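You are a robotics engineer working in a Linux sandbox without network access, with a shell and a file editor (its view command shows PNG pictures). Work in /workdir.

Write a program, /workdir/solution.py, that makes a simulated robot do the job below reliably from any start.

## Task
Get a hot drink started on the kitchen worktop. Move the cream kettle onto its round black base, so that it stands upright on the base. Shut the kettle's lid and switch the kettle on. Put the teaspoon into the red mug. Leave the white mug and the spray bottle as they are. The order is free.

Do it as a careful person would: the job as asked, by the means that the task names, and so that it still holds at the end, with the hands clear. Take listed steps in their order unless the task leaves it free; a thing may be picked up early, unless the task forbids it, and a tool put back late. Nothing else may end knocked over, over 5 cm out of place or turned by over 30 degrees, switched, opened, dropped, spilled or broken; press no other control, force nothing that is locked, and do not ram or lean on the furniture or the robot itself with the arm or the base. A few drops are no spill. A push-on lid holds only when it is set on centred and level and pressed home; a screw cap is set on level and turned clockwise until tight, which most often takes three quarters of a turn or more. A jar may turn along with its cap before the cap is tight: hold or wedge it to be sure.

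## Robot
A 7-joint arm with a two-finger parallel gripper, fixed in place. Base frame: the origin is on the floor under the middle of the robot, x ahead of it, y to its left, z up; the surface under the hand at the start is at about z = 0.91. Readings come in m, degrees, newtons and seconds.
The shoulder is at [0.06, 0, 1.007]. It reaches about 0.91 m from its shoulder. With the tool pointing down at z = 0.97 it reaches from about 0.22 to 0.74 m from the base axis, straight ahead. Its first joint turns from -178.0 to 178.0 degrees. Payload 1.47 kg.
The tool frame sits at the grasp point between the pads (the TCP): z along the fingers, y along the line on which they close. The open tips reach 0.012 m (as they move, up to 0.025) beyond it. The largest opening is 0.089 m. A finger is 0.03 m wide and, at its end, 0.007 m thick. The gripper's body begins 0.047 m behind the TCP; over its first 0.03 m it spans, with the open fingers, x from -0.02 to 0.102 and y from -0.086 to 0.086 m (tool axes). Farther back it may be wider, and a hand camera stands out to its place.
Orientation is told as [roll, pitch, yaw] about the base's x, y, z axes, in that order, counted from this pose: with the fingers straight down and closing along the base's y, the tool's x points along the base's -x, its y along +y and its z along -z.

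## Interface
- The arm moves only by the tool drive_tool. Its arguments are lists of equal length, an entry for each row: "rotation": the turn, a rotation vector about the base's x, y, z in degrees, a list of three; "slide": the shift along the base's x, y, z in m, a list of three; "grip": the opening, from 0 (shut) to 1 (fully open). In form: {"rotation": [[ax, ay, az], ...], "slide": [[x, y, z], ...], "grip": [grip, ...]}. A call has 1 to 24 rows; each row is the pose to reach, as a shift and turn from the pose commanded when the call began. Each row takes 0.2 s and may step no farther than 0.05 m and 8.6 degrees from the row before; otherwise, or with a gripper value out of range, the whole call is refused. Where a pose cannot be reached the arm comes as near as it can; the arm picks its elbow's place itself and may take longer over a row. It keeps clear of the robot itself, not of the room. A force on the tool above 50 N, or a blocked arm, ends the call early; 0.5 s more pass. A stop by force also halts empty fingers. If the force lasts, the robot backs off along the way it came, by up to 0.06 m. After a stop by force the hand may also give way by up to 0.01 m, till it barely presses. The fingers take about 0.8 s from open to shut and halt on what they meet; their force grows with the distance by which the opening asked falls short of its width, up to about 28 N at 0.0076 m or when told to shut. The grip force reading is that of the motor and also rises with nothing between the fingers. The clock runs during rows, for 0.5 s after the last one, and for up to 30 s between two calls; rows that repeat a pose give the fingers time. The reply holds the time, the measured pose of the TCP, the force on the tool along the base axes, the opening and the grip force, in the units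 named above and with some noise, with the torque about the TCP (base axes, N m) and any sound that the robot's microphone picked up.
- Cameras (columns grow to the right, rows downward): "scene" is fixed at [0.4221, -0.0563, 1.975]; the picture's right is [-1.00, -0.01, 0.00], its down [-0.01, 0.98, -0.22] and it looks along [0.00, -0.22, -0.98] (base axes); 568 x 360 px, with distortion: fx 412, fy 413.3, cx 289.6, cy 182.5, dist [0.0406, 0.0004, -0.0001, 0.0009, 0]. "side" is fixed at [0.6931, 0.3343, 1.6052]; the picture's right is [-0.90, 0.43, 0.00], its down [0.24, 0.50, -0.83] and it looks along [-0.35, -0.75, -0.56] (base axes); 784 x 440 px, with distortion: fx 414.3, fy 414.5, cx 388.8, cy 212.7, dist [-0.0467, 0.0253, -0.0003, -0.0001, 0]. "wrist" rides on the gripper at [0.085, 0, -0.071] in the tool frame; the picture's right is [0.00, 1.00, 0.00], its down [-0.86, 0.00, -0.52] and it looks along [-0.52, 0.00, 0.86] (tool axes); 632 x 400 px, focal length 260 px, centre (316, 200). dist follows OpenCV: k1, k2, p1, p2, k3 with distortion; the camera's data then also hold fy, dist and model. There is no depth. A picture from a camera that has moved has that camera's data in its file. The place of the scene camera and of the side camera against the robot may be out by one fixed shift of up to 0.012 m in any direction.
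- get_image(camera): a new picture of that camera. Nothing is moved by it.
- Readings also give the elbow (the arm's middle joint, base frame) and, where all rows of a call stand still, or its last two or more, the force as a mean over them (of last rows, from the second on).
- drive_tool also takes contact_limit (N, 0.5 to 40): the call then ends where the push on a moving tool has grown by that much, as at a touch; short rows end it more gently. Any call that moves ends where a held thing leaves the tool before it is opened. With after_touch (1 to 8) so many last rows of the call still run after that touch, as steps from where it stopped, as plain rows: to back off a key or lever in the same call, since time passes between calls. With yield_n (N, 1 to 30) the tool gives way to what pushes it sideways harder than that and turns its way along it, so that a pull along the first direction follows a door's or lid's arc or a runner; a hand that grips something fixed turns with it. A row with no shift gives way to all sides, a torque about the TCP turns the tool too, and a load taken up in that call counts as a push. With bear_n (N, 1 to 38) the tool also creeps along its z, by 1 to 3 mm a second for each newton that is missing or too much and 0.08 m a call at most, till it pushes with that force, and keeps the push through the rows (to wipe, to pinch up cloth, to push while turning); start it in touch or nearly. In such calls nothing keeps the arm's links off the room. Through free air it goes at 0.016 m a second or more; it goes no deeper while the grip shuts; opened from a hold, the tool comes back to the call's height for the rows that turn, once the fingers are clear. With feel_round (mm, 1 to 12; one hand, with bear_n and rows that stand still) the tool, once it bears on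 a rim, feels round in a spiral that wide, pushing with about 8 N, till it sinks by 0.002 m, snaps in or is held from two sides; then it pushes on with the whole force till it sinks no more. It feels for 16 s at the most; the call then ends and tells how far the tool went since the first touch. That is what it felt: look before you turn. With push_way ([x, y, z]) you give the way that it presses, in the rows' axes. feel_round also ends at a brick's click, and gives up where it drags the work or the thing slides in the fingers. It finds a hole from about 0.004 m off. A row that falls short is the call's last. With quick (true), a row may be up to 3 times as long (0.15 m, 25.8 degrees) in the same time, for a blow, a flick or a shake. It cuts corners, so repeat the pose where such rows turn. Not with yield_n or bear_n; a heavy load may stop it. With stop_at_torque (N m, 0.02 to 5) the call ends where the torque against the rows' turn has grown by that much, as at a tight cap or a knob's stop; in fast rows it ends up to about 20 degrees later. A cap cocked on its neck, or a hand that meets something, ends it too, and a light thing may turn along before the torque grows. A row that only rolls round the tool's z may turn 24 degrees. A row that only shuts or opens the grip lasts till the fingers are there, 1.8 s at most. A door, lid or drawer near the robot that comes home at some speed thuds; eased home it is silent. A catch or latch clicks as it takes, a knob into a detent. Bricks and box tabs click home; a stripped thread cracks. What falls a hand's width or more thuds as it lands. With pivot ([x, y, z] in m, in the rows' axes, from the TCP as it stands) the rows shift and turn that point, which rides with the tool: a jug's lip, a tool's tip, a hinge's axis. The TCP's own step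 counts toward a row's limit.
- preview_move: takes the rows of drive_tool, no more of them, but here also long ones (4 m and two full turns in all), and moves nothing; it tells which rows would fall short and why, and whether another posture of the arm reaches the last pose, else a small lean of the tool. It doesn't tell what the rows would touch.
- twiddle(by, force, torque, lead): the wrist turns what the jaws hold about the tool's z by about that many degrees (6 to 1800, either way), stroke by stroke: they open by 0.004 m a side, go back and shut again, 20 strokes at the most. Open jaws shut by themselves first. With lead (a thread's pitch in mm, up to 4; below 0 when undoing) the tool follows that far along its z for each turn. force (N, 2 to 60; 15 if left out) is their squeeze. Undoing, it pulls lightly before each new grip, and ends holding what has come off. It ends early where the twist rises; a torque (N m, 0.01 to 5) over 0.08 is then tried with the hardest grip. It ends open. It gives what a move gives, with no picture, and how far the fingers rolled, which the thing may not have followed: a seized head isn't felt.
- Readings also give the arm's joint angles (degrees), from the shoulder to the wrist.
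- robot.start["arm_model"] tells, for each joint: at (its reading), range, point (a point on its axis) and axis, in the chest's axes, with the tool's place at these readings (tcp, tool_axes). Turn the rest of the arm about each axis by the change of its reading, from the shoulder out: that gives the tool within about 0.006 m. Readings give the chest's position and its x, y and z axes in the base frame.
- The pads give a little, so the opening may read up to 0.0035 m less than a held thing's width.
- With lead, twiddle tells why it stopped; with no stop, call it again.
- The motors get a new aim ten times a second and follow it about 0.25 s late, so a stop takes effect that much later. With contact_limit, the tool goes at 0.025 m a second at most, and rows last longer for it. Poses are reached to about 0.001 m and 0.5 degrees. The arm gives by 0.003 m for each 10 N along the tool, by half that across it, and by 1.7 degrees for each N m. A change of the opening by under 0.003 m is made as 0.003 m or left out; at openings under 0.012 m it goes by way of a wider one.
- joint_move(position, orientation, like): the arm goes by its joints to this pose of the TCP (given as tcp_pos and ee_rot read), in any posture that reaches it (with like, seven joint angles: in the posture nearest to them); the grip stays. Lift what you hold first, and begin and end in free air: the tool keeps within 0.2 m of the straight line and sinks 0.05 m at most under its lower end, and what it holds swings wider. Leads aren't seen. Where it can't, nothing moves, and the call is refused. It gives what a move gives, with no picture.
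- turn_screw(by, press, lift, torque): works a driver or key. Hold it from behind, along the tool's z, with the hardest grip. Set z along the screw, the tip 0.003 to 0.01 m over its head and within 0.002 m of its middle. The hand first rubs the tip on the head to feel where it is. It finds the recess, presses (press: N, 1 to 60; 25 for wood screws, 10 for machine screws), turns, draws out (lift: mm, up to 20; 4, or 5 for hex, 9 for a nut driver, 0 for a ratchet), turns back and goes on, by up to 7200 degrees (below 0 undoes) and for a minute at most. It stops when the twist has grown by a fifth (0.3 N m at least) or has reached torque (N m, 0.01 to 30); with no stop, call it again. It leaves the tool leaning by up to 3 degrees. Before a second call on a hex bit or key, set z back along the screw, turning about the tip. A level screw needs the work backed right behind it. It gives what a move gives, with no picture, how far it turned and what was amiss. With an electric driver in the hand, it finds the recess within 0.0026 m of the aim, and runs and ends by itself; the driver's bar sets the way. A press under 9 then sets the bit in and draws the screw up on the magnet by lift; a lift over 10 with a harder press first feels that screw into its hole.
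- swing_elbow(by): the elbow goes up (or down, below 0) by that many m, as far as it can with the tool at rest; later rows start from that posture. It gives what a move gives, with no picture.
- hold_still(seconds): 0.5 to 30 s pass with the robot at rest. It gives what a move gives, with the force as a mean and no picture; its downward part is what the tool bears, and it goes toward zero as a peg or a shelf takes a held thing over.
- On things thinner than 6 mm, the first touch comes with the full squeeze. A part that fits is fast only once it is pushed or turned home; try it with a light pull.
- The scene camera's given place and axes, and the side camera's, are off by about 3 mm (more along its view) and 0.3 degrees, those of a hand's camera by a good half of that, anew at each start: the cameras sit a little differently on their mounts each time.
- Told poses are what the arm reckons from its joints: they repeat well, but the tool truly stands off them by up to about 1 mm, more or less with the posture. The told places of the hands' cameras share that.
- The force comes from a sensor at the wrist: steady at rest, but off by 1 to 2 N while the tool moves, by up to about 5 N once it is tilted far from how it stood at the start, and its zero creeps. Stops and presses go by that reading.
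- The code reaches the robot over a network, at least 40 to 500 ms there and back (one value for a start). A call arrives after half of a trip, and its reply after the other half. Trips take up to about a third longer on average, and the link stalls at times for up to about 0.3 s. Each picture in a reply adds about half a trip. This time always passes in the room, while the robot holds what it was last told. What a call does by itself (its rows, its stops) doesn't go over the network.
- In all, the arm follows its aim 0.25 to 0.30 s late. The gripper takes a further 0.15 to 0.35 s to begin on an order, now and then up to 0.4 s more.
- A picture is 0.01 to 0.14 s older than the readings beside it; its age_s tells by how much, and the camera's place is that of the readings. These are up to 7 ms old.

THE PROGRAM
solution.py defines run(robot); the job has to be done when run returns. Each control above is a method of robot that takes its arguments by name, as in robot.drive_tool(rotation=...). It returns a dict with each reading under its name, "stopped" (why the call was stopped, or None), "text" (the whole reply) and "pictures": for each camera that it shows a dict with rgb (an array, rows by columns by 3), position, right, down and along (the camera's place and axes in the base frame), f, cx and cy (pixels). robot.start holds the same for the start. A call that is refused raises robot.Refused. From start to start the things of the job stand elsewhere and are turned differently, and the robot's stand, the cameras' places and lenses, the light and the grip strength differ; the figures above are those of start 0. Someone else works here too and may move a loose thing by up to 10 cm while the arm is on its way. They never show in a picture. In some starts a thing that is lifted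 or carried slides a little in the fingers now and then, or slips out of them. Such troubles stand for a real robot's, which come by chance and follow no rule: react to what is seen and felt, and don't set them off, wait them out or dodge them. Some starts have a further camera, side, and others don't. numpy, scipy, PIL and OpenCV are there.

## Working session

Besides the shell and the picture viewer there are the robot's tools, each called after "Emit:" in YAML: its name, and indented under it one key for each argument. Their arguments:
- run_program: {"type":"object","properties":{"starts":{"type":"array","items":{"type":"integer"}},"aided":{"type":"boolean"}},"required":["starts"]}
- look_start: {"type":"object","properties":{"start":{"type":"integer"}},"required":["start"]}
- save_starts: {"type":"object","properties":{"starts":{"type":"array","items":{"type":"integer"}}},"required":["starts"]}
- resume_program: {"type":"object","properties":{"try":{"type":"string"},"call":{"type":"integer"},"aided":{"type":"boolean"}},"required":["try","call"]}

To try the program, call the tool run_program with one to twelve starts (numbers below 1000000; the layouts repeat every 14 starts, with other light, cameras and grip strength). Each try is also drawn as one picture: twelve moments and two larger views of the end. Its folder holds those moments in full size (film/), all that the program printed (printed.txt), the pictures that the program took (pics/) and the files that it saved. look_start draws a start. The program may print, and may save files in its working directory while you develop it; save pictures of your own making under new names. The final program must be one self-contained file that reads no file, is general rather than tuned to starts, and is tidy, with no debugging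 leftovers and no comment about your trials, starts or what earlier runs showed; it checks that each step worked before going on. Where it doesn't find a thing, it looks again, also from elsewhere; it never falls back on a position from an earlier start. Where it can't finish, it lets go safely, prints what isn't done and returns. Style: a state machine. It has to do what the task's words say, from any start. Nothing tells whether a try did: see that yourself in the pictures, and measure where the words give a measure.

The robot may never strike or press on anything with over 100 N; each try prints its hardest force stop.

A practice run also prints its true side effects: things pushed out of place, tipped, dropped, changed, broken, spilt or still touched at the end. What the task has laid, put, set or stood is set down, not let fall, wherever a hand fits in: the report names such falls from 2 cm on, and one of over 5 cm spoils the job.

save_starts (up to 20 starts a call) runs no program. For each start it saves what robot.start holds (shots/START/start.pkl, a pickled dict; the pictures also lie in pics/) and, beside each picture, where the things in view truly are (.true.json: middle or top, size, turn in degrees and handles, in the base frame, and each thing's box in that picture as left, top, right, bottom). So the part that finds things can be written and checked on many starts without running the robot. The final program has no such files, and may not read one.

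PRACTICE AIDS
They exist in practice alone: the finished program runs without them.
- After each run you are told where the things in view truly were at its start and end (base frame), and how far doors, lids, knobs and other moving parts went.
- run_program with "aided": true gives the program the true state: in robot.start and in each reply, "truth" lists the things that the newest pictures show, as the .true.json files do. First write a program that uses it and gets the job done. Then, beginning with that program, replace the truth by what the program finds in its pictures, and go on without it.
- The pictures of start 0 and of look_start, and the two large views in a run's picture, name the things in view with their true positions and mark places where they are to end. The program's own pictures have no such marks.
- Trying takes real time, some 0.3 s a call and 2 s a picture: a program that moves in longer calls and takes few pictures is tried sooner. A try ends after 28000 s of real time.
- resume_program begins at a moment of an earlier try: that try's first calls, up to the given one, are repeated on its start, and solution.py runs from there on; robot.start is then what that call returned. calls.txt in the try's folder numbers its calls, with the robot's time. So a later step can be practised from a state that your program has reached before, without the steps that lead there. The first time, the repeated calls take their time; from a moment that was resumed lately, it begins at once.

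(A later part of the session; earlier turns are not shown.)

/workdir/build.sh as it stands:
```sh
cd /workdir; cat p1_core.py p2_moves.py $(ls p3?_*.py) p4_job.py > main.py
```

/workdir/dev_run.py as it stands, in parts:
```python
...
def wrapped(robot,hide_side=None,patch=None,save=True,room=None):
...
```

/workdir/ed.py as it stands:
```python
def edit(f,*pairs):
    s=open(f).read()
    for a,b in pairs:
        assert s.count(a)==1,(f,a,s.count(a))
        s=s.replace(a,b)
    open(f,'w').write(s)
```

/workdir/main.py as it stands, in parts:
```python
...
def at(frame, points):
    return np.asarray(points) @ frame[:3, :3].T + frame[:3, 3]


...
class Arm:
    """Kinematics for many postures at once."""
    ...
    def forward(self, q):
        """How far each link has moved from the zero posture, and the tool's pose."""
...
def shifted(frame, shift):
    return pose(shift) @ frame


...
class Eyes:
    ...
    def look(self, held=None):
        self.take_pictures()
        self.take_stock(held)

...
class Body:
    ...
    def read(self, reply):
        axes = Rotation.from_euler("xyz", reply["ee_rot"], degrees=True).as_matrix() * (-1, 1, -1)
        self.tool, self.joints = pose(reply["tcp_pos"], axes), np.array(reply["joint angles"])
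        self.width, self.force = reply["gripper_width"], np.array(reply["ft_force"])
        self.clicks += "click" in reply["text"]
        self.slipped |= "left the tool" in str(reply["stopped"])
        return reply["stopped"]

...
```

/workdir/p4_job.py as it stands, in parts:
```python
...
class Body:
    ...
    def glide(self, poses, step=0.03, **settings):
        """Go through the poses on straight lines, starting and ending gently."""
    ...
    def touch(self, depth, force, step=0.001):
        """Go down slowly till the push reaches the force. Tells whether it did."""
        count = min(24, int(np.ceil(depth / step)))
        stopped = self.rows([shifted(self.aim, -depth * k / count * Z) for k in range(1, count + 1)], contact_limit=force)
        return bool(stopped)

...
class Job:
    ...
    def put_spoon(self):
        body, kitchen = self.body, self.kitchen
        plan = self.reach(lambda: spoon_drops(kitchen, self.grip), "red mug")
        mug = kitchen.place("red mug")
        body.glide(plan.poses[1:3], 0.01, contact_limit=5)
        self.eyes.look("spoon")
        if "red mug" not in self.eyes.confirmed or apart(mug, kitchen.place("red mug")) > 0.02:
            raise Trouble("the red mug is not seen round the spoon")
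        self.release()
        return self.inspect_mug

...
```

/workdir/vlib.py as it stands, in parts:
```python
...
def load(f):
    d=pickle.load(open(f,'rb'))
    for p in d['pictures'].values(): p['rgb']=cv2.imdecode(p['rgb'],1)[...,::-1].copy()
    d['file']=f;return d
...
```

```bash
cd /workdir && head -90 runs/030_start26/log.txt | cut -c1-130
```

```text
#0 carry kettle
   #1 hold_ t132 p[0.625, -0.568, 1.088] F[1, 0, -15] w0.0253  
   LOOK00  ba:2/ re:2/1 ke:2/-3~ bo:2/-4 wh:? sp:2/0 lid+1 room 7
   #5 drive3 t138 p[0.602, -0.581, 1.088] F[2, 0, -15] w0.0253   K[0.661, -0.473]/0.947/3 l-0 s0
   #6 drive3 t140 p[0.59, -0.586, 1.087] F[1, 0, -11] w0.0403 stopped in row 3: the force on the tool changed by as much as was as
#6   trouble: a move was stopped in row 3: the force on the tool changed by as much as was asked
#6 recover
#6 carry kettle
   #7 hold_ t141 p[0.59, -0.586, 1.087] F[2, 0, -16] w0.0312  
   LOOK01  ba:2/ re:2/1 ke:11/-2~ bo:2/-3 wh:? sp:2/0 lid+1 room 7
#10   the kettle has slid in the fingers
#10 let go
   #11 drive24 t151 p[0.589, -0.586, 1.05] F[1, 0, -11] w0.0288 stopped in row 24: the force on the tool changed by as much as was
   #12 drive3 t154 p[0.59, -0.586, 1.046] F[2, 0, -1] w0.0451   K[0.663, -0.49]/0.91/0 l-0 s0
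   #13 drive7 t157 p[0.547, -0.562, 1.097] F[2, 0, -2] w0.0451   K[0.663, -0.49]/0.91/0 l-0 s0
#13 recover
#13 survey
   #14 drive3 t159 p[0.547, -0.561, 1.096] F[2, 0, -2] w0.0883   K[0.663, -0.49]/0.91/0 l-0 s0
   LOOK02  ba:1/ re:2/1 ke:1/-0 bo:? wh:2/-2 sp:2/0 lid+1 room 7
   LOOK03  ba:1/ re:1/1 ke:1/-0 bo:? wh:1/-2 sp:2/-0 lid+1 room 7
#27 decide
#27 lift kettle
   #28 drive3 t181 p[0.45, 0.077, 1.287] F[1, 2, -1] w0.0451   K[0.663, -0.49]/0.91/0 l-0 s0
   #31 joint t188 p[0.592, -0.26, 1.153] F[1, 1, 0] w0.0451   dq10.9
   LOOK04  ba:1/ re:1/1 ke:1/-0 bo:2/-3 wh:2/-2 sp:2/0 lid+1 room 8
   #39 drive7 t203 p[0.584, -0.594, 1.042] F[1, 1, 1] w0.0451   K[0.663, -0.49]/0.91/0 l-0 s0
   #40 hold_ t205 p[0.584, -0.593, 1.041] F[1, 1, 1] w0.0451  
   #41 drive3 t207 p[0.585, -0.592, 1.04] F[3, 3, 0] w0.0344   K[0.662, -0.491]/0.91/0 l-0 s0
   #42 drive2 t209 p[0.587, -0.59, 1.048] F[2, 1, -3] w0.0344   K[0.662, -0.491]/0.91/0 l-0 s0
   #43 drive3 t211 p[0.587, -0.591, 1.047] F[1, -1, -1] w0.0237   K[0.66, -0.492]/0.908/1 l-0 s0
   #44 drive8 t214 p[0.586, -0.59, 1.086] F[1, 1, -15] w0.0240   K[0.661, -0.492]/0.947/3 l-0 s0
#44 carry kettle
   #45 hold_ t216 p[0.586, -0.59, 1.086] F[1, 1, -15] w0.0240  
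   LOOK05  ba:1/ re:2/1 ke:3/-1~ bo:2/-3 wh:? sp:2/0 lid+1 room 8
   #49 drive4 t223 p[0.558, -0.603, 1.087] F[2, 1, -15] w0.0240   K[0.64, -0.511]/0.947/3 l-0 s0
   #50 drive4 t225 p[0.529, -0.617, 1.087] F[2, 1, -15] w0.0240   K[0.614, -0.527]/0.947/3 l-0 s0
   #51 drive4 t228 p[0.501, -0.629, 1.088] F[2, 1, -15] w0.0240   K[0.589, -0.542]/0.948/3 l-0 s0
   #52 drive4 t230 p[0.473, -0.642, 1.088] F[2, 1, -15] w0.0240   K[0.562, -0.557]/0.948/3 l-0 s0
   #53 drive4 t232 p[0.444, -0.655, 1.089] F[2, 1, -15] w0.0240   K[0.536, -0.574]/0.948/3 l-0 s0
   #54 drive4 t234 p[0.415, -0.668, 1.088] F[1, 1, -15] w0.0240   K[0.51, -0.589]/0.948/3 l-0 s0
   #55 hold_ t236 p[0.415, -0.668, 1.088] F[2, 1, -15] w0.0240  
   LOOK06  ba:4/ re:2/1 ke:5/0~ bo:? wh:? sp:3/0 lid+1 room 8
   #59 drive2 t242 p[0.398, -0.672, 1.088] F[2, 1, -15] w0.0240   K[0.496, -0.598]/0.948/3 l-0 s0
   #60 drive2 t244 p[0.379, -0.675, 1.087] F[1, 1, -15] w0.0240   K[0.481, -0.606]/0.947/3 l-0 s0
   #61 drive2 t246 p[0.362, -0.678, 1.088] F[1, 1, -15] w0.0240   K[0.467, -0.613]/0.948/3 l-0 s0
   #62 drive2 t248 p[0.345, -0.68, 1.087] F[1, 1, -15] w0.0240   K[0.452, -0.619]/0.947/3 l-0 s0
   #63 drive4 t250 p[0.31, -0.685, 1.087] F[1, 2, -15] w0.0240   K[0.423, -0.634]/0.947/3 l-0 s0
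   #64 hold_ t251 p[0.31, -0.685, 1.087] F[1, 1, -15] w0.0240  
   LOOK07  ba:3/ re:2/1 ke:4/-0~ bo:? wh:? sp:3/0 lid+1 room 8
#67 set kettle down
   #68 drive2 t257 p[0.311, -0.683, 1.079] F[1, 2, -15] w0.0240   K[0.423, -0.632]/0.94/2 l-0 s0
   #69 drive24 t262 p[0.311, -0.683, 1.061] F[0, 1, -10] w0.0240 stopped in row 23: the force on the tool changed by as much as wa
   LOOK08  ba:2/ re:2/1 ke:6/0~ bo:? wh:? sp:3/0 lid+1 room 8
   #73 drive3 t269 p[0.312, -0.683, 1.057] F[1, 2, -1] w0.0451   K[0.423, -0.632]/0.926/0 l-0 s0
   #74 drive7 t271 p[0.289, -0.64, 1.107] F[1, 1, -1] w0.0451   K[0.423, -0.632]/0.926/0 l-0 s0
#74 inspect kettle
   #75 drive3 t274 p[0.289, -0.64, 1.107] F[1, 1, -1] w0.0888   K[0.423, -0.632]/0.926/0 l-0 s0
   #76 joint t276 p[0.266, -0.588, 1.13] F[1, 1, -2] w0.0888   dq8.2
   LOOK09  ba:2/ re:2/1 ke:1/0 bo:? wh:? sp:3/0 lid+1 room 9
#80 decide
#80 take spoon
   #81 drive3 t283 p[0.25, -0.536, 1.144] F[2, 1, -2] w0.0301   K[0.423, -0.632]/0.926/0 l-0 s0
   LOOK10  ba:? re:2/1 ke:1/0 bo:3/-3 wh:2/-1 sp:2/0 lid+1 room 9
   #89 drive5 t299 p[0.576, 0.057, 0.956] F[0, 0, 1] w0.0301   K[0.423, -0.632]/0.926/0 l-0 s0
   #90 drive5 t301 p[0.577, 0.057, 0.942] F[0, 0, 1] w0.0301   K[0.423, -0.632]/0.926/0 l-0 s0
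   #91 drive15 t304 p[0.577, 0.057, 0.938] F[0, 1, 1] w0.0301 stopped in row 11: the force on the tool changed by as much as was a
   #92 drive3 t306 p[0.577, 0.057, 0.938] F[0, 1, 1] w0.0160   K[0.423, -0.632]/0.926/0 l-0 s0
   #93 drive3 t308 p[0.577, 0.057, 0.938] F[0, 1, 1] w0.0080   K[0.423, -0.632]/0.926/0 l-0 s0
   #94 drive8 t310 p[0.576, 0.057, 0.988] F[0, 0, 0] w0.0080   K[0.423, -0.632]/0.926/0 l-0 s0
#94 put spoon
   LOOK11  ba:? re:2/1 ke:1/0 bo:3/-3 wh:2/-1 sp:-- lid+1 room 9
   #104 drive18 t331 p[0.692, -0.106, 1.015] F[2, 0, -2] w0.0077   K[0.423, -0.632]/0.926/0 l-0 s0 S[0.919, 1.054]/68
   LOOK12  ba:? re:2/1 ke:1/0 bo:3/-3 wh:1/-1 sp:-- lid+1 room 9
   #108 drive3 t337 p[0.692, -0.106, 1.015] F[2, 0, -2] w0.0163   K[0.423, -0.632]/0.926/0 l-0 s0 S[0.914, 1.047]/66
   #109 drive4 t338 p[0.653, -0.095, 1.045] F[2, 1, -2] w0.0163   K[0.423, -0.632]/0.926/0 l-0 s0 S[0.914, 1.047]/66
#109 inspect mug
   #110 drive3 t341 p[0.653, -0.095, 1.045] F[2, 0, -2] w0.0883   K[0.423, -0.632]/0.926/0 l-0 s0 S[0.914, 1.047]/66
   LOOK13  ba:? re:1/1 ke:1/0 bo:3/-3 wh:1/-1 sp:-- lid+1 room 9
#115 decide
#115 press switch
   #116 drive3 t350 p[0.597, -0.062, 1.081] F[2, 0, -2] w0.0000   K[0.423, -0.632]/0.926/0 l-0 s0 S[0.914, 1.047]/66
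   LOOK14  ba:1/ re:1/1 ke:1/0 bo:? wh:? sp:-- lid+1 room 10
   #123 drive4 t363 p[0.327, -0.562, 0.988] F[1, 1, -1] w0.0000   K[0.423, -0.632]/0.926/0 l-0 s0 S[0.914, 1.047]/66
   #124 drive3 t365 p[0.327, -0.562, 0.982] F[1, 1, -1] w0.0000   K[0.423, -0.632]/0.926/0 l-0 s0 S[0.914, 1.047]/66
   #125 drive23 t370 p[0.326, -0.562, 0.965] F[-1, 4, 7] w0.0000  heard: click K[0.423, -0.632]/0.926/0 l-0 s14 S[0.914, 1.047]/66
   #126 drive10 t373 p[0.327, -0.562, 0.989] F[1, 1, -1] w0.0000   K[0.423, -0.632]/0.926/0 l-0 s14 S[0.914, 1.047]/66
   #127 drive4 t375 p[0.313, -0.541, 1.032] F[1, 1, -1] w0.0000   K[0.423, -0.632]/0.926/0 l-0 s14 S[0.914, 1.047]/66
#127 inspect switch
   #128 drive3 t378 p[0.313, -0.541, 1.032] F[1, 1, -1] w0.0888   K[0.423, -0.632]/0.926/0 l-0 s14 S[0.914, 1.047]/66
   LOOK15  ba:1/ re:1/1 ke:1/0 bo:? wh:? sp:-- lid+1 room 10
```

```bash
cd /workdir && cat > s32.py <<'EOF'
import glob,pickle,sys,re,numpy as np
from main import *
for r in sorted(sum([glob.glob('runs/%s*'%a) for a in sys.argv[1:]],[])):
    d=pickle.load(open(r+'/look00.pkl','rb'));x=d['extra'];arm=Arm(x['start']);inv=np.linalg.inv(x['room'])
    marks=[(int(m[1]),m[2]) for m in re.finditer(r'^#(\d+) (\w.*)$',open(r+'/log.txt').read(),re.M)]
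    J=np.loadtxt(r+'/jm.txt');out=''
    for (a,s),(b,_) in zip(marks,marks[1:]):
        if s=='put spoon':
            j=J[(J[:,0]>a)&(J[:,0]<=b)]
            if not len(j): continue
            q=np.vstack([j[:1,1:8],j[:,15:22]]);p=at(inv,arm.forward(q)[1][:,:3,3])
            out+=' n%d x %.2f..%.2f y %.2f..%.2f z..%.2f'%(len(j),p[:,0].min(),p[:,0].max(),p[:,1].min(),p[:,1].max(),p[:,2].max())
    print(r[5:],out)
EOF
OMP_NUM_THREADS=1 python3 s32.py 025 026 027
```

```text
025_start15  n6 x 0.10..0.36 y 0.63..0.71 z..0.26
025_start25  n5 x 0.08..0.32 y 0.62..0.70 z..0.21
026_start16  n8 x 0.15..0.39 y 0.64..0.81 z..0.27
026_start17  n6 x 0.10..0.23 y 0.66..0.74 z..0.23
026_start18  n5 x 0.03..0.11 y 0.55..0.72 z..0.25
026_start19  n5 x 0.04..0.09 y 0.54..0.72 z..0.26
026_start20  n5 x 0.10..0.25 y 0.63..0.65 z..0.27
026_start21  n1 x 0.07..0.07 y 0.54..0.54 z..0.08 n8 x 0.09..0.42 y 0.55..0.73 z..0.34
027_start21  n5 x 0.07..0.36 y 0.54..0.67 z..0.22
027_start22  n4 x 0.04..0.37 y 0.66..0.78 z..0.22
027_start23  n5 x 0.16..0.35 y 0.66..0.75 z..0.23
027_start24  n5 x 0.07..0.14 y 0.50..0.74 z..0.22
027_start26  n5 x 0.09..0.29 y 0.67..0.85 z..0.22
027_start27  n5 x 0.04..0.22 y 0.63..0.73 z..0.23
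```

```bash
cd /workdir && python3 - <<'EOF'
from ed import edit
edit('p4_job.py',('''        body.glide(plan.poses[1:3], 0.01, contact_limit=5)
        self.eyes.look("spoon")
''','''        body.glide([plan.poses[1], shifted(plan.poses[2], 0.022 * Z)], 0.01, contact_limit=4)
        body.touch(0.022, 3, 0.002)
        self.eyes.look("spoon")
'''))
EOF
sh build.sh; cat > solution.py <<'EOF'
import sys; sys.path.insert(0,'/workdir')
import dev_run
def run(robot): dev_run.wrapped(robot)
EOF
```

```text
(no output)
```

Emit:
run_program:
  starts: [28,29,30,31,32,33,34,39,41,53]
  aided: true

```text
start 28: the program ran to its end; ended at 249 s after 126 calls; force stops 0; side effects: none; picture: runs/031_start28/film.png
truly, at the start (base frame, m): kettle middle [0.495, -0.493, 1.008], turned 148.0 degrees; kettle base top [0.298, -0.63, 0.927], turned -66.0 degrees; kettle lid middle [0.476, -0.482, 1.166], turned to 81.9 degrees (shut 0.0, open 82.0); kettle switch middle [0.526, -0.398, 0.932], turned to -0.0 degrees (shut 0.0, open 14.0); teaspoon middle [0.376, -0.107, 0.917], turned -165.0 degrees; mug middle [0.596, -0.154, 0.957], turned -46.0 degrees
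truly, at the end (base frame, m): kettle middle [0.273, -0.617, 1.024], turned 146.0 degrees; kettle base top [0.298, -0.63, 0.927], turned -66.0 degrees; kettle lid middle [0.296, -0.633, 1.125], turned to -0.0 degrees (shut 0.0, open 82.0); kettle switch middle [0.307, -0.525, 0.939], turned to 14.0 degrees (shut 0.0, open 14.0); teaspoon middle [0.604, -0.138, 0.98], turned -166.0 degrees; mug middle [0.596, -0.154, 0.957], turned -46.0 degrees; kettle base middle [0.298, -0.63, 0.921], turned -66.0 degrees; tea bag middle [0.284, -0.241, 0.915]; top drawer middle [0.317, -0.428, 0.787], slid to 0.0 (shut 0.0, open 0.475); mug middle [0.424, -0.254, 0.957], turned -95.0 degrees; spray bottle middle [0.679, -0.396, 1.045], turned -135.0 degrees
truly, parts that move: kettle lid turns from 0 (shut) to 82 (open) degrees: 81.9 at the start, -0 to 81.9 on the way, -0 at the end; kettle switch turns from 0 (shut) to 14 (open) degrees: -0 at the start, -0 to 14 on the way, 14 at the end; spray bottle trigger turns from 0 (shut) to 20 (open) degrees: -0 at the start, -0 to -0 on the way, -0 at the end; socket switch turns from -7 (shut) to 7 (open) degrees: -7 at the start, -7 to -7 on the way, -7 at the end; second socket switch turns from -7 (shut) to 7 (open) degrees: 7 at the start, 7 to 7 on the way, 7 at the end; top drawer slides from 0 (shut) to 475 (open) mm: 0 at the start, 0 to 0 on the way, 0 at the end; microwave door turns from 0 (shut) to 100 (open) degrees: 0 at the start, 0 to 0 on the way, 0 at the end; tap spout turns from 0 (shut) to 60 (open) degrees: 0 at the start, 0 to 0 on the way, 0 at the end
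layout 0 cams 2
end t248 calls 126 troubles 0 seat 4.6

start 29: the program ran to its end; ended at 600 s after 300 calls; force stops 0; side effects: none; picture: runs/031_start29/film.png
truly, at the start (base frame, m): kettle middle [0.631, -0.515, 1.008], turned -128.0 degrees; kettle base top [0.279, -0.492, 0.927], turned -60.0 degrees; kettle lid middle [0.618, -0.532, 1.166], turned to 81.9 degrees (shut 0.0, open 82.0); kettle switch middle [0.54, -0.475, 0.932], turned to -0.0 degrees (shut 0.0, open 14.0); teaspoon middle [0.561, 0.031, 0.917], turned 59.0 degrees; mug middle [0.667, -0.225, 0.957], turned 174.0 degrees; tea bag middle [0.354, -0.17, 0.915]; mug middle [0.495, -0.184, 0.957], turned -95.0 degrees
truly, at the end (base frame, m): kettle middle [0.261, -0.516, 1.024], turned -117.0 degrees; kettle base top [0.279, -0.492, 0.927], turned -59.0 degrees; kettle lid middle [0.275, -0.491, 1.125], turned to -0.0 degrees (shut 0.0, open 82.0); kettle switch middle [0.164, -0.493, 0.948], turned to 0.0 degrees (shut 0.0, open 14.0); teaspoon middle [0.686, -0.25, 0.982], turned 92.0 degrees; mug middle [0.667, -0.225, 0.957], turned 174.0 degrees; mug middle [0.495, -0.184, 0.957], turned -95.0 degrees
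truly, parts that move: kettle lid turns from 0 (shut) to 82 (open) degrees: 81.9 at the start, -0 to 81.9 on the way, -0 at the end; kettle switch turns from 0 (shut) to 14 (open) degrees: -0 at the start, -0 to -0 on the way, 0 at the end; spray bottle trigger turns from 0 (shut) to 20 (open) degrees: -0 at the start, -0 to -0 on the way, -0 at the end; socket switch turns from -7 (shut) to 7 (open) degrees: -7 at the start, -7 to -7 on the way, -7 at the end; second socket switch turns from -7 (shut) to 7 (open) degrees: 7 at the start, 7 to 7 on the way, 7 at the end; top drawer slides from 0 (shut) to 475 (open) mm: 0 at the start, 0 to 0 on the way, 0 at the end; microwave door turns from 0 (shut) to 100 (open) degrees: 0 at the start, 0 to 0 on the way, 0 at the end; tap lever turns from 0 (shut) to 40 (open) degrees: 0 at the start, 0 to 0 on the way, 0 at the end
layout 1 cams 2
#45 press lid:   trouble: the arm fell short
#47 survey:   trouble: the arm fell short
#73 lift kettle:   trouble: a move was stopped in row 7: the force on the tool changed by as much as was asked
#134 press lid:   trouble: the arm fell short
#135 recover:   trouble: the arm fell short
#213 press lid:   trouble: the arm fell short
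#214 recover:   trouble: the arm fell short
#240 press lid:   trouble: the arm fell short
#241 recover:   trouble: the arm fell short
#265 press lid:   trouble: the arm fell short
#266 recover:   trouble: the arm fell short
#290 press lid:   trouble: the arm fell short
#291 recover:   trouble: the arm fell short
#300 finish: not done: shut the lid
#300 finish: not done: switch the kettle on
end t599 calls 300 troubles 13 seat 6.6

start 30: the program ran to its end; ended at 245 s after 140 calls; force stops 0; side effects: none; picture: runs/031_start30/film.png
truly, at the start (base frame, m): kettle middle [0.598, -0.056, 1.008], turned 5.0 degrees; kettle base top [0.643, -0.263, 0.927], turned -169.0 degrees; kettle lid middle [0.62, -0.054, 1.166], turned to 81.9 degrees (shut 0.0, open 82.0); kettle switch middle [0.631, -0.15, 0.932], turned to -0.0 degrees (shut 0.0, open 14.0); teaspoon middle [0.41, 0.289, 0.917], turned 179.0 degrees; mug middle [0.657, 0.275, 0.957], turned -110.0 degrees
truly, at the end (base frame, m): kettle middle [0.637, -0.229, 1.024], turned 97.0 degrees; kettle base top [0.643, -0.263, 0.927], turned -169.0 degrees; kettle lid middle [0.64, -0.257, 1.125], turned to -0.0 degrees (shut 0.0, open 82.0); kettle switch middle [0.729, -0.195, 0.939], turned to 14.0 degrees (shut 0.0, open 14.0); teaspoon middle [0.682, 0.303, 0.981], turned -150.0 degrees; mug middle [0.657, 0.275, 0.957], turned -110.0 degrees; second socket switch middle [0.879, -0.015, 1.167], turned to 7.0 degrees (shut -7.0, open 7.0); socket switch middle [0.879, 0.015, 1.167], turned to -7.0 degrees (shut -7.0, open 7.0); kettle base middle [0.643, -0.263, 0.921], turned -169.0 degrees; spray bottle middle [0.76, 0.25, 1.045], turned -90.0 degrees; mug middle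 [0.48, 0.17, 0.957], turned -50.0 degrees; top drawer middle [0.527, -0.029, 0.787], slid to 0.0 (shut 0.0, open 0.475); spray bottle trigger middle [0.76, 0.287, 1.135], turned to -0.0 degrees (shut 0.0, open 20.0); tea bag middle [0.371, 0.08, 0.915]; tea box middle [0.668, 0.088, 1.537], turned -90.0 degrees
truly, parts that move: kettle lid turns from 0 (shut) to 82 (open) degrees: 81.9 at the start, -0 to 81.9 on the way, -0 at the end; kettle switch turns from 0 (shut) to 14 (open) degrees: -0 at the start, -0 to 14 on the way, 14 at the end; spray bottle trigger turns from 0 (shut) to 20 (open) degrees: -0 at the start, -0 to -0 on the way, -0 at the end; socket switch turns from -7 (shut) to 7 (open) degrees: -7 at the start, -7 to -7 on the way, -7 at the end; second socket switch turns from -7 (shut) to 7 (open) degrees: 7 at the start, 7 to 7 on the way, 7 at the end; top drawer slides from 0 (shut) to 475 (open) mm: 0 at the start, 0 to 0 on the way, 0 at the end; second drawer slides from 0 (shut) to 475 (open) mm: 0 at the start, 0 to 0 on the way, 0 at the end; microwave door turns from 0 (shut) to 100 (open) degrees: 0 at the start, 0 to 0 on the way, 0 at the end
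layout 2 cams 2
end t244 calls 140 troubles 0 seat 5.3

start 31: the program ran to its end; ended at 271 s after 157 calls; force stops 0; side effects: none; picture: runs/031_start31/film.png
truly, at the start (base frame, m): kettle middle [0.566, -0.491, 1.008], turned -141.0 degrees; kettle base top [0.208, -0.574, 0.927], turned -15.0 degrees; kettle lid middle [0.549, -0.505, 1.166], turned to 81.9 degrees (shut 0.0, open 82.0); kettle switch middle [0.487, -0.431, 0.932], turned to -0.0 degrees (shut 0.0, open 14.0); teaspoon middle [0.598, -0.143, 0.917], turned -5.0 degrees; mug middle [0.531, 0.024, 0.957], turned 138.0 degrees; tea bag middle [0.319, -0.205, 0.915]; mug middle [0.46, -0.219, 0.957], turned -95.0 degrees
truly, at the end (base frame, m): kettle middle [0.179, -0.577, 1.024], turned -178.0 degrees; kettle lid middle [0.207, -0.577, 1.125], turned to -0.0 degrees (shut 0.0, open 82.0); kettle switch middle [0.151, -0.483, 0.939], turned to 14.0 degrees (shut 0.0, open 14.0); teaspoon middle [0.55, -0.007, 0.98], turned 105.0 degrees; mug middle [0.531, 0.024, 0.957], turned 138.0 degrees; kettle base middle [0.208, -0.574, 0.921], turned -15.0 degrees; tea bag middle [0.319, -0.205, 0.915]; top drawer middle [0.352, -0.392, 0.787], slid to 0.0 (shut 0.0, open 0.475); mug middle [0.46, -0.219, 0.957], turned -95.0 degrees
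truly, parts that move: kettle lid turns from 0 (shut) to 82 (open) degrees: 81.9 at the start, -0 to 81.9 on the way, -0 at the end; kettle switch turns from 0 (shut) to 14 (open) degrees: -0 at the start, -0 to 14 on the way, 14 at the end; spray bottle trigger turns from 0 (shut) to 20 (open) degrees: -0 at the start, -0 to -0 on the way, -0 at the end; second socket switch turns from -7 (shut) to 7 (open) degrees: 7 at the start, 7 to 7 on the way, 7 at the end; socket switch turns from -7 (shut) to 7 (open) degrees: -7 at the start, -7 to -7 on the way, -7 at the end; top drawer slides from 0 (shut) to 475 (open) mm: 0 at the start, 0 to 0 on the way, 0 at the end; microwave door turns from 0 (shut) to 100 (open) degrees: 0 at the start, 0 to 0 on the way, 0 at the end; second drawer slides from 0 (shut) to 475 (open) mm: 0 at the start, 0 to 0 on the way, 0 at the end
layout 3 cams 3
end t270 calls 157 troubles 0 seat 2.0

start 32: the program ran to its end; ended at 220 s after 121 calls; force stops 0; side effects: none; picture: runs/031_start32/film.png
truly, at the start (base frame, m): kettle middle [0.647, -0.044, 1.008], turned 101.0 degrees; kettle base top [0.391, -0.188, 0.927], turned 123.0 degrees; kettle lid middle [0.643, -0.023, 1.166], turned to 81.9 degrees (shut 0.0, open 82.0); kettle switch middle [0.738, -0.003, 0.932], turned to -0.0 degrees (shut 0.0, open 14.0); teaspoon middle [0.311, 0.226, 0.917], turned 87.0 degrees; mug middle [0.402, 0.368, 0.957], turned -3.0 degrees; kettle base middle [0.391, -0.188, 0.921], turned 123.0 degrees; tea bag middle [0.371, 0.08, 0.915]
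truly, at the end (base frame, m): kettle middle [0.419, -0.173, 1.024], turned 30.0 degrees; kettle base top [0.391, -0.188, 0.927], turned 123.0 degrees; kettle lid middle [0.395, -0.186, 1.125], turned to -0.0 degrees (shut 0.0, open 82.0); kettle switch middle [0.488, -0.244, 0.939], turned to 14.0 degrees (shut 0.0, open 14.0); teaspoon middle [0.404, 0.369, 0.98], turned 178.0 degrees; mug middle [0.402, 0.368, 0.957], turned -3.0 degrees; kettle base middle [0.391, -0.188, 0.921], turned 123.0 degrees; top drawer middle [0.527, -0.029, 0.787], slid to 0.0 (shut 0.0, open 0.475); tea bag middle [0.371, 0.08, 0.915]; mug middle [0.48, 0.17, 0.957], turned -50.0 degrees
truly, parts that move: kettle lid turns from 0 (shut) to 82 (open) degrees: 81.9 at the start, -0 to 81.9 on the way, -0 at the end; kettle switch turns from 0 (shut) to 14 (open) degrees: -0 at the start, -0 to 14 on the way, 14 at the end; spray bottle trigger turns from 0 (shut) to 20 (open) degrees: -0 at the start, -0 to -0 on the way, -0 at the end; socket switch turns from -7 (shut) to 7 (open) degrees: -7 at the start, -7 to -7 on the way, -7 at the end; second socket switch turns from -7 (shut) to 7 (open) degrees: 7 at the start, 7 to 7 on the way, 7 at the end; top drawer slides from 0 (shut) to 475 (open) mm: 0 at the start, 0 to 0 on the way, 0 at the end; microwave door turns from 0 (shut) to 100 (open) degrees: 0 at the start, 0 to 0 on the way, 0 at the end
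layout 4 cams 2
end t220 calls 121 troubles 0 seat 1.2

start 33: the program ran to its end; ended at 302 s after 179 calls; force stops 0; side effects: none; picture: runs/031_start33/film.png
truly, at the start (base frame, m): kettle middle [0.508, -0.482, 1.008], turned -135.0 degrees; kettle base top [0.334, -0.665, 0.927], turned -5.0 degrees; kettle lid middle [0.493, -0.498, 1.166], turned to 81.9 degrees (shut 0.0, open 82.0); kettle switch middle [0.423, -0.431, 0.932], turned to -0.0 degrees (shut 0.0, open 14.0); teaspoon middle [0.489, -0.061, 0.917], turned -92.0 degrees; mug middle [0.383, -0.177, 0.957], turned 46.0 degrees
truly, at the end (base frame, m): kettle middle [0.313, -0.688, 1.024], turned -134.0 degrees; kettle lid middle [0.333, -0.668, 1.125], turned to -0.0 degrees (shut 0.0, open 82.0); kettle switch middle [0.229, -0.638, 0.939], turned to 14.0 degrees (shut 0.0, open 14.0); teaspoon middle [0.385, -0.175, 0.98], turned -134.0 degrees; mug middle [0.383, -0.177, 0.957], turned 46.0 degrees; kettle base middle [0.334, -0.665, 0.921], turned -5.0 degrees; tea bag middle [0.319, -0.276, 0.915]; top drawer middle [0.352, -0.463, 0.787], slid to 0.0 (shut 0.0, open 0.475); microwave door middle [-0.117, -0.836, 0.993], turned to 0.0 degrees (shut 0.0, open 100.0); mug middle [0.46, -0.29, 0.957], turned -95.0 degrees
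truly, parts that move: kettle lid turns from 0 (shut) to 82 (open) degrees: 81.9 at the start, -0 to 81.9 on the way, -0 at the end; kettle switch turns from 0 (shut) to 14 (open) degrees: -0 at the start, -0 to 14 on the way, 14 at the end; spray bottle trigger turns from 0 (shut) to 20 (open) degrees: -0 at the start, -0 to -0 on the way, -0 at the end; socket switch turns from -7 (shut) to 7 (open) degrees: -7 at the start, -7 to -7 on the way, -7 at the end; second socket switch turns from -7 (shut) to 7 (open) degrees: 7 at the start, 7 to 7 on the way, 7 at the end; top drawer slides from 0 (shut) to 475 (open) mm: 0 at the start, 0 to 0 on the way, 0 at the end; second drawer slides from 0 (shut) to 475 (open) mm: 0 at the start, 0 to 0 on the way, 0 at the end; microwave door turns from 0 (shut) to 100 (open) degrees: 0 at the start, 0 to 0 on the way, 0 at the end
layout 5 cams 3
#111 put spoon:   trouble: a move was stopped: the held thing left the tool; the commanded pose is now the measured one
#111 recover:   the spoon slipped out
end t302 calls 179 troubles 1 seat 1.7

start 34: the program ran to its end; ended at 283 s after 158 calls; force stops 0; side effects: none; picture: runs/031_start34/film.png
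truly, at the start (base frame, m): kettle middle [0.707, -0.037, 1.008], turned 177.0 degrees; kettle base top [0.383, -0.115, 0.927], turned 156.0 degrees; kettle lid middle [0.685, -0.037, 1.166], turned to 81.9 degrees (shut 0.0, open 82.0); kettle switch middle [0.688, 0.061, 0.932], turned to -0.0 degrees (shut 0.0, open 14.0); teaspoon middle [0.373, 0.146, 0.917], turned 100.0 degrees; mug middle [0.517, 0.274, 0.957], turned 120.0 degrees; tea bag middle [0.371, 0.03, 0.915]; kettle base middle [0.383, -0.115, 0.921], turned 156.0 degrees; mug middle [0.48, 0.12, 0.957], turned -50.0 degrees
truly, at the end (base frame, m): kettle middle [0.356, -0.114, 1.024], turned 176.0 degrees; kettle lid middle [0.384, -0.116, 1.125], turned to -0.0 degrees (shut 0.0, open 82.0); kettle switch middle [0.339, -0.017, 0.939], turned to 14.0 degrees (shut 0.0, open 14.0); teaspoon middle [0.541, 0.253, 0.979], turned -172.0 degrees; mug middle [0.517, 0.274, 0.957], turned 120.0 degrees; tea bag middle [0.371, 0.03, 0.915]; mug middle [0.48, 0.12, 0.957], turned -50.0 degrees; kettle base middle [0.383, -0.115, 0.921], turned 156.0 degrees; top drawer middle [0.527, -0.079, 0.787], slid to 0.0 (shut 0.0, open 0.475); spray bottle trigger middle [0.76, 0.237, 1.135], turned to -0.0 degrees (shut 0.0, open 20.0)
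truly, parts that move: kettle lid turns from 0 (shut) to 82 (open) degrees: 81.9 at the start, -0 to 81.9 on the way, -0 at the end; kettle switch turns from 0 (shut) to 14 (open) degrees: -0 at the start, -0 to 14 on the way, 14 at the end; socket switch turns from -7 (shut) to 7 (open) degrees: -7 at the start, -7 to -7 on the way, -7 at the end; second socket switch turns from -7 (shut) to 7 (open) degrees: 7 at the start, 7 to 7 on the way, 7 at the end; spray bottle trigger turns from 0 (shut) to 20 (open) degrees: -0 at the start, -0 to -0 on the way, -0 at the end; top drawer slides from 0 (shut) to 475 (open) mm: 0 at the start, 0 to 0 on the way, 0 at the end; second drawer slides from 0 (shut) to 475 (open) mm: 0 at the start, 0 to 0 on the way, 0 at the end
layout 6 cams 3
end t282 calls 158 troubles 0 seat 4.7

start 39: the program ran to its end; ended at 304 s after 153 calls; force stops 0; side effects: none; picture: runs/031_start39/film.png
truly, at the start (base frame, m): kettle middle [0.235, -0.82, 1.008], turned -167.0 degrees; kettle base top [0.077, -0.548, 0.927], turned -169.0 degrees; kettle lid middle [0.214, -0.826, 1.166], turned to 81.9 degrees (shut 0.0, open 82.0); kettle switch middle [0.19, -0.732, 0.932], turned to -0.0 degrees (shut 0.0, open 14.0); teaspoon middle [0.596, -0.342, 0.917], turned 78.0 degrees; mug middle [0.626, -0.576, 0.957], turned 155.0 degrees; microwave door middle [-0.324, -0.458, 0.993], turned to 0.0 degrees (shut 0.0, open 100.0)
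truly, at the end (base frame, m): kettle middle [0.059, -0.522, 1.024], turned 115.0 degrees; kettle lid middle [0.071, -0.548, 1.125], turned to -0.0 degrees (shut 0.0, open 82.0); kettle switch middle [0.137, -0.461, 0.939], turned to 14.0 degrees (shut 0.0, open 14.0); teaspoon middle [0.655, -0.602, 0.981], turned 121.0 degrees; mug middle [0.626, -0.576, 0.957], turned 155.0 degrees; tea bag middle [0.38, -0.371, 0.915]; kettle base middle [0.077, -0.548, 0.921], turned -169.0 degrees; mug middle [0.47, -0.48, 0.957], turned -140.0 degrees; top drawer middle [0.271, -0.527, 0.787], slid to 0.0 (shut 0.0, open 0.475)
truly, parts that move: kettle lid turns from 0 (shut) to 82 (open) degrees: 81.9 at the start, -0 to 81.9 on the way, -0 at the end; kettle switch turns from 0 (shut) to 14 (open) degrees: -0 at the start, -0 to 14 on the way, 14 at the end; microwave door turns from 0 (shut) to 100 (open) degrees: 0 at the start, 0 to 0 on the way, 0 at the end; spray bottle trigger turns from 0 (shut) to 20 (open) degrees: -0 at the start, -0 to -0 on the way, -0 at the end; socket switch turns from -7 (shut) to 7 (open) degrees: -7 at the start, -7 to -7 on the way, -7 at the end; second socket switch turns from -7 (shut) to 7 (open) degrees: 7 at the start, 7 to 7 on the way, 7 at the end; top drawer slides from 0 (shut) to 475 (open) mm: 0 at the start, 0 to 0 on the way, 0 at the end; tap spout turns from 0 (shut) to 60 (open) degrees: 0 at the start, 0 to 0 on the way, 0 at the end
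layout 11 cams 3
end t302 calls 153 troubles 0 seat 4.1

start 41: the program ran to its end; ended at 225 s after 132 calls; force stops 0; side effects: none; picture: runs/031_start41/film.png
truly, at the start (base frame, m): kettle middle [0.601, -0.412, 1.008], turned 147.0 degrees; kettle base top [0.37, -0.641, 0.927], turned 180.0 degrees; kettle lid middle [0.582, -0.4, 1.166], turned to 81.9 degrees (shut 0.0, open 82.0); kettle switch middle [0.634, -0.318, 0.932], turned to -0.0 degrees (shut 0.0, open 14.0); teaspoon middle [0.544, 0.059, 0.917], turned -47.0 degrees; mug middle [0.639, -0.088, 0.957], turned -81.0 degrees; tea bag middle [0.354, -0.17, 0.915]; mug middle [0.495, -0.184, 0.957], turned -95.0 degrees
truly, at the end (base frame, m): kettle middle [0.345, -0.623, 1.024], turned 146.0 degrees; kettle base top [0.37, -0.641, 0.927], turned 180.0 degrees; kettle lid middle [0.368, -0.639, 1.125], turned to -0.0 degrees (shut 0.0, open 82.0); kettle switch middle [0.379, -0.53, 0.939], turned to 14.0 degrees (shut 0.0, open 14.0); teaspoon middle [0.641, -0.052, 0.979], turned -106.0 degrees; mug middle [0.639, -0.088, 0.957], turned -81.0 degrees; kettle base middle [0.37, -0.641, 0.921], turned 180.0 degrees; mug middle [0.495, -0.184, 0.957], turned -95.0 degrees; tea bag middle [0.354, -0.17, 0.915]; top drawer middle [0.387, -0.357, 0.787], slid to 0.0 (shut 0.0, open 0.475); spray bottle middle [0.75, -0.325, 1.045], turned -135.0 degrees; spray bottle trigger middle [0.775, -0.299, 1.135], turned to -0.0 degrees (shut 0.0, open 20.0)
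truly, parts that move: kettle lid turns from 0 (shut) to 82 (open) degrees: 81.9 at the start, -0 to 81.9 on the way, -0 at the end; kettle switch turns from 0 (shut) to 14 (open) degrees: -0 at the start, -0 to 14 on the way, 14 at the end; spray bottle trigger turns from 0 (shut) to 20 (open) degrees: -0 at the start, -0 to -0 on the way, -0 at the end; socket switch turns from -7 (shut) to 7 (open) degrees: -7 at the start, -7 to -7 on the way, -7 at the end; second socket switch turns from -7 (shut) to 7 (open) degrees: 7 at the start, 7 to 7 on the way, 7 at the end; top drawer slides from 0 (shut) to 475 (open) mm: 0 at the start, 0 to 0 on the way, 0 at the end; microwave door turns from 0 (shut) to 100 (open) degrees: 0 at the start, 0 to 0 on the way, 0 at the end; tap spout turns from 0 (shut) to 60 (open) degrees: 0 at the start, 0 to 0 on the way, 0 at the end
layout 13 cams 2
end t225 calls 132 troubles 0 seat 1.4

start 53: the program ran to its end; ended at 247 s after 141 calls; force stops 0; side effects: none; picture: runs/031_start53/film.png
truly, at the start (base frame, m): kettle middle [0.235, -0.82, 1.008], turned -167.0 degrees; kettle base top [0.077, -0.548, 0.927], turned -169.0 degrees; kettle lid middle [0.214, -0.826, 1.166], turned to 81.9 degrees (shut 0.0, open 82.0); kettle switch middle [0.189, -0.732, 0.932], turned to -0.0 degrees (shut 0.0, open 14.0); teaspoon middle [0.596, -0.342, 0.917], turned 78.0 degrees; mug middle [0.626, -0.577, 0.957], turned 155.0 degrees
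truly, at the end (base frame, m): kettle middle [0.048, -0.549, 1.024], turned 170.0 degrees; kettle base top [0.077, -0.549, 0.927], turned -169.0 degrees; kettle lid middle [0.075, -0.554, 1.125], turned to -0.0 degrees (shut 0.0, open 82.0); kettle switch middle [0.041, -0.451, 0.939], turned to 14.0 degrees (shut 0.0, open 14.0); teaspoon middle [0.653, -0.603, 0.981], turned 120.0 degrees; mug middle [0.626, -0.577, 0.957], turned 155.0 degrees; kettle base middle [0.077, -0.549, 0.921], turned -169.0 degrees; microwave door middle [-0.324, -0.458, 0.993], turned to 0.0 degrees (shut 0.0, open 100.0); tea bag middle [0.38, -0.371, 0.915]; top drawer middle [0.271, -0.527, 0.787], slid to 0.0 (shut 0.0, open 0.475)
truly, parts that move: kettle lid turns from 0 (shut) to 82 (open) degrees: 81.9 at the start, -0 to 81.9 on the way, -0 at the end; kettle switch turns from 0 (shut) to 14 (open) degrees: -0 at the start, -0 to 14 on the way, 14 at the end; second socket switch turns from -7 (shut) to 7 (open) degrees: 7 at the start, 7 to 7 on the way, 7 at the end; socket switch turns from -7 (shut) to 7 (open) degrees: -7 at the start, -7 to -7 on the way, -7 at the end; spray bottle trigger turns from 0 (shut) to 20 (open) degrees: -0 at the start, -0 to -0 on the way, -0 at the end; top drawer slides from 0 (shut) to 475 (open) mm: 0 at the start, 0 to 0 on the way, 0 at the end; microwave door turns from 0 (shut) to 100 (open) degrees: 0 at the start, 0 to 0 on the way, 0 at the end; tap spout turns from 0 (shut) to 60 (open) degrees: 0 at the start, 0 to 0 on the way, 0 at the end
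layout 11 cams 2
end t247 calls 141 troubles 0 seat 4.8
```

```bash
cd /workdir; sed -n 1,52p runs/031_start29/log.txt | cut -c1-175; awk '$1>=30 && $1<=50' runs/031_start29/jm.txt | cut -d' ' -f1,16-22
```

```text
#0 find room
   LOOK00  ba:8/ re:1/1 ke:5/-0 bo:? wh:? sp:3/1 lid+0 room 14
#6 survey
   LOOK01  ba:4/ re:2/0 ke:4/0 bo:? wh:? sp:3/0 lid+0 room 13
   LOOK02  ba:4/ re:1/-0 ke:2/0 bo:? wh:? sp:3/1 lid+0 room 12
#17 decide
#17 tip lid
   #18 drive3 t35 p[0.377, 0.056, 1.33] F[-1, 0, -1] w0.0000   K[0.65, -0.49]/0.91/0 l82 s-0
   LOOK03  ba:3/ re:1/-0 ke:1/-0 bo:6/-10 wh:? sp:2/0 lid+0 room 12
   #28 drive3 t53 p[0.573, -0.571, 1.214] F[-2, -1, 0] w0.0000   K[0.65, -0.49]/0.91/0 l82 s-0
   #29 drive23 t58 p[0.626, -0.503, 1.207] F[-2, 0, -1] w0.0000   K[0.65, -0.49]/0.91/0 l3 s0
   #30 drive3 t60 p[0.604, -0.485, 1.227] F[-2, 0, -1] w0.0000   K[0.65, -0.49]/0.91/0 l3 s0
   LOOK04  ba:3/ re:1/-0 ke:0/-0 bo:6/-9 wh:1/-2 sp:2/0 lid-1 room 12
#32 press lid
   LOOK05  ba:3/ re:0/-0 ke:1/0 bo:5/-9 wh:1/-2 sp:2/-0 lid-1 room 12
   #37 drive5 t69 p[0.646, -0.471, 1.168] F[-1, 0, 0] w0.0000   K[0.65, -0.49]/0.91/0 l3 s0
   #38 drive3 t71 p[0.646, -0.471, 1.161] F[-1, 0, 0] w0.0000   K[0.65, -0.49]/0.91/0 l3 s0
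   #39 drive17 t75 p[0.646, -0.47, 1.158] F[0, 0, 10] w0.0000   K[0.65, -0.49]/0.91/0 l2 s0
   #40 drive8 t78 p[0.646, -0.471, 1.168] F[-1, 0, 0] w0.0000   K[0.65, -0.49]/0.91/0 l3 s0
   #41 drive3 t79 p[0.645, -0.471, 1.162] F[-1, 0, 0] w0.0000   K[0.65, -0.49]/0.91/0 l3 s0
   #42 drive22 t84 p[0.645, -0.47, 1.157] F[-2, 2, 14] w0.0000   K[0.65, -0.49]/0.91/0 l2 s0
   #43 drive9 t87 p[0.646, -0.471, 1.169] F[-1, 0, 0] w0.0000   K[0.65, -0.49]/0.91/0 l3 s0
   #44 drive3 t88 p[0.646, -0.471, 1.162] F[-1, 0, 0] w0.0000   K[0.65, -0.49]/0.91/0 l3 s0
   #45 drive24 t94 p[0.646, -0.469, 1.154] F[0, 1, 16] w0.0000  heard: click K[0.65, -0.49]/0.91/0 l-0 s0
#45   trouble: the arm fell short
#45 recover
   #46 drive5 t97 p[0.617, -0.449, 1.181] F[-1, 0, 0] w0.0000   K[0.646, -0.486]/0.91/0 l-0 s0
#46 survey
   #47 drive3 t99 p[0.617, -0.449, 1.181] F[-1, 0, 0] w0.0888   K[0.646, -0.486]/0.91/0 l-0 s0
#47   trouble: the arm fell short
#47 recover
#47 survey
   LOOK06  ba:3/ re:0/-0 ke:1/1 bo:? wh:1/-2 sp:2/-0 lid+1 room 12
   LOOK07  ba:3/ re:0/-0 ke:0/0 bo:? wh:1/-2 sp:2/0 lid+1 room 11
#59 decide
#59 lift kettle
   #60 drive3 t118 p[0.431, 0.071, 1.316] F[-1, 0, -1] w0.0448   K[0.646, -0.486]/0.91/0 l-0 s0
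   LOOK08  ba:2/ re:1/-0 ke:1/-0 bo:5/-8 wh:1/-2 sp:2/0 lid+1 room 11
   #73 drive7 t143 p[0.571, -0.592, 1.042] F[-1, 0, 0] w0.0448 stopped in row 7: the force on the tool changed by as much as was asked; the commanded pose now lies on the row'
#73   trouble: a move was stopped in row 7: the force on the tool changed by as much as was asked
#73 recover
   #74 drive7 t147 p[0.525, -0.559, 1.105] F[-1, 0, 0] w0.0448   K[0.646, -0.486]/0.91/0 l-0 s0
#74 survey
   #75 drive3 t149 p[0.526, -0.559, 1.105] F[-1, 0, 0] w0.0888   K[0.646, -0.486]/0.91/0 l-0 s0
   LOOK09  ba:2/ re:0/-0 ke:1/-0 bo:? wh:? sp:2/-0 lid+1 room 11
   #84 joint t163 p[0.334, -0.314, 1.348] F[-1, -1, 0] w0.0888   dq10.7
   LOOK10  ba:2/ re:1/-0 ke:1/0 bo:? wh:? sp:2/-0 lid+1 room 11
#86 decide
#86 take spoon
   #87 drive3 t167 p[0.333, -0.314, 1.35] F[0, -1, 1] w0.0296   K[0.646, -0.486]/0.91/0 l-0 s0
   #90 joint t175 p[0.551, 0.011, 1.008] F[0, -1, 0] w0.0296   dq9.7
   LOOK11  ba:2/ re:1/-0 ke:1/0 bo:5/-7 wh:1/-2~ sp:2/-0 lid+1 room 11
33 -33.8 14.8 -5.8 88.2 18.5 17.3 72.6
34 -37.1 14.7 -2.1 84.1 2.9 31.0 87.2
48 -35.5 10.0 -3.0 89.8 6.6 45.9 84.1
49 -35.1 4.2 -2.3 94.6 9.0 60.8 80.9
50 -32.0 -6.9 -0.2 93.3 -5.0 72.8 80.9
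```

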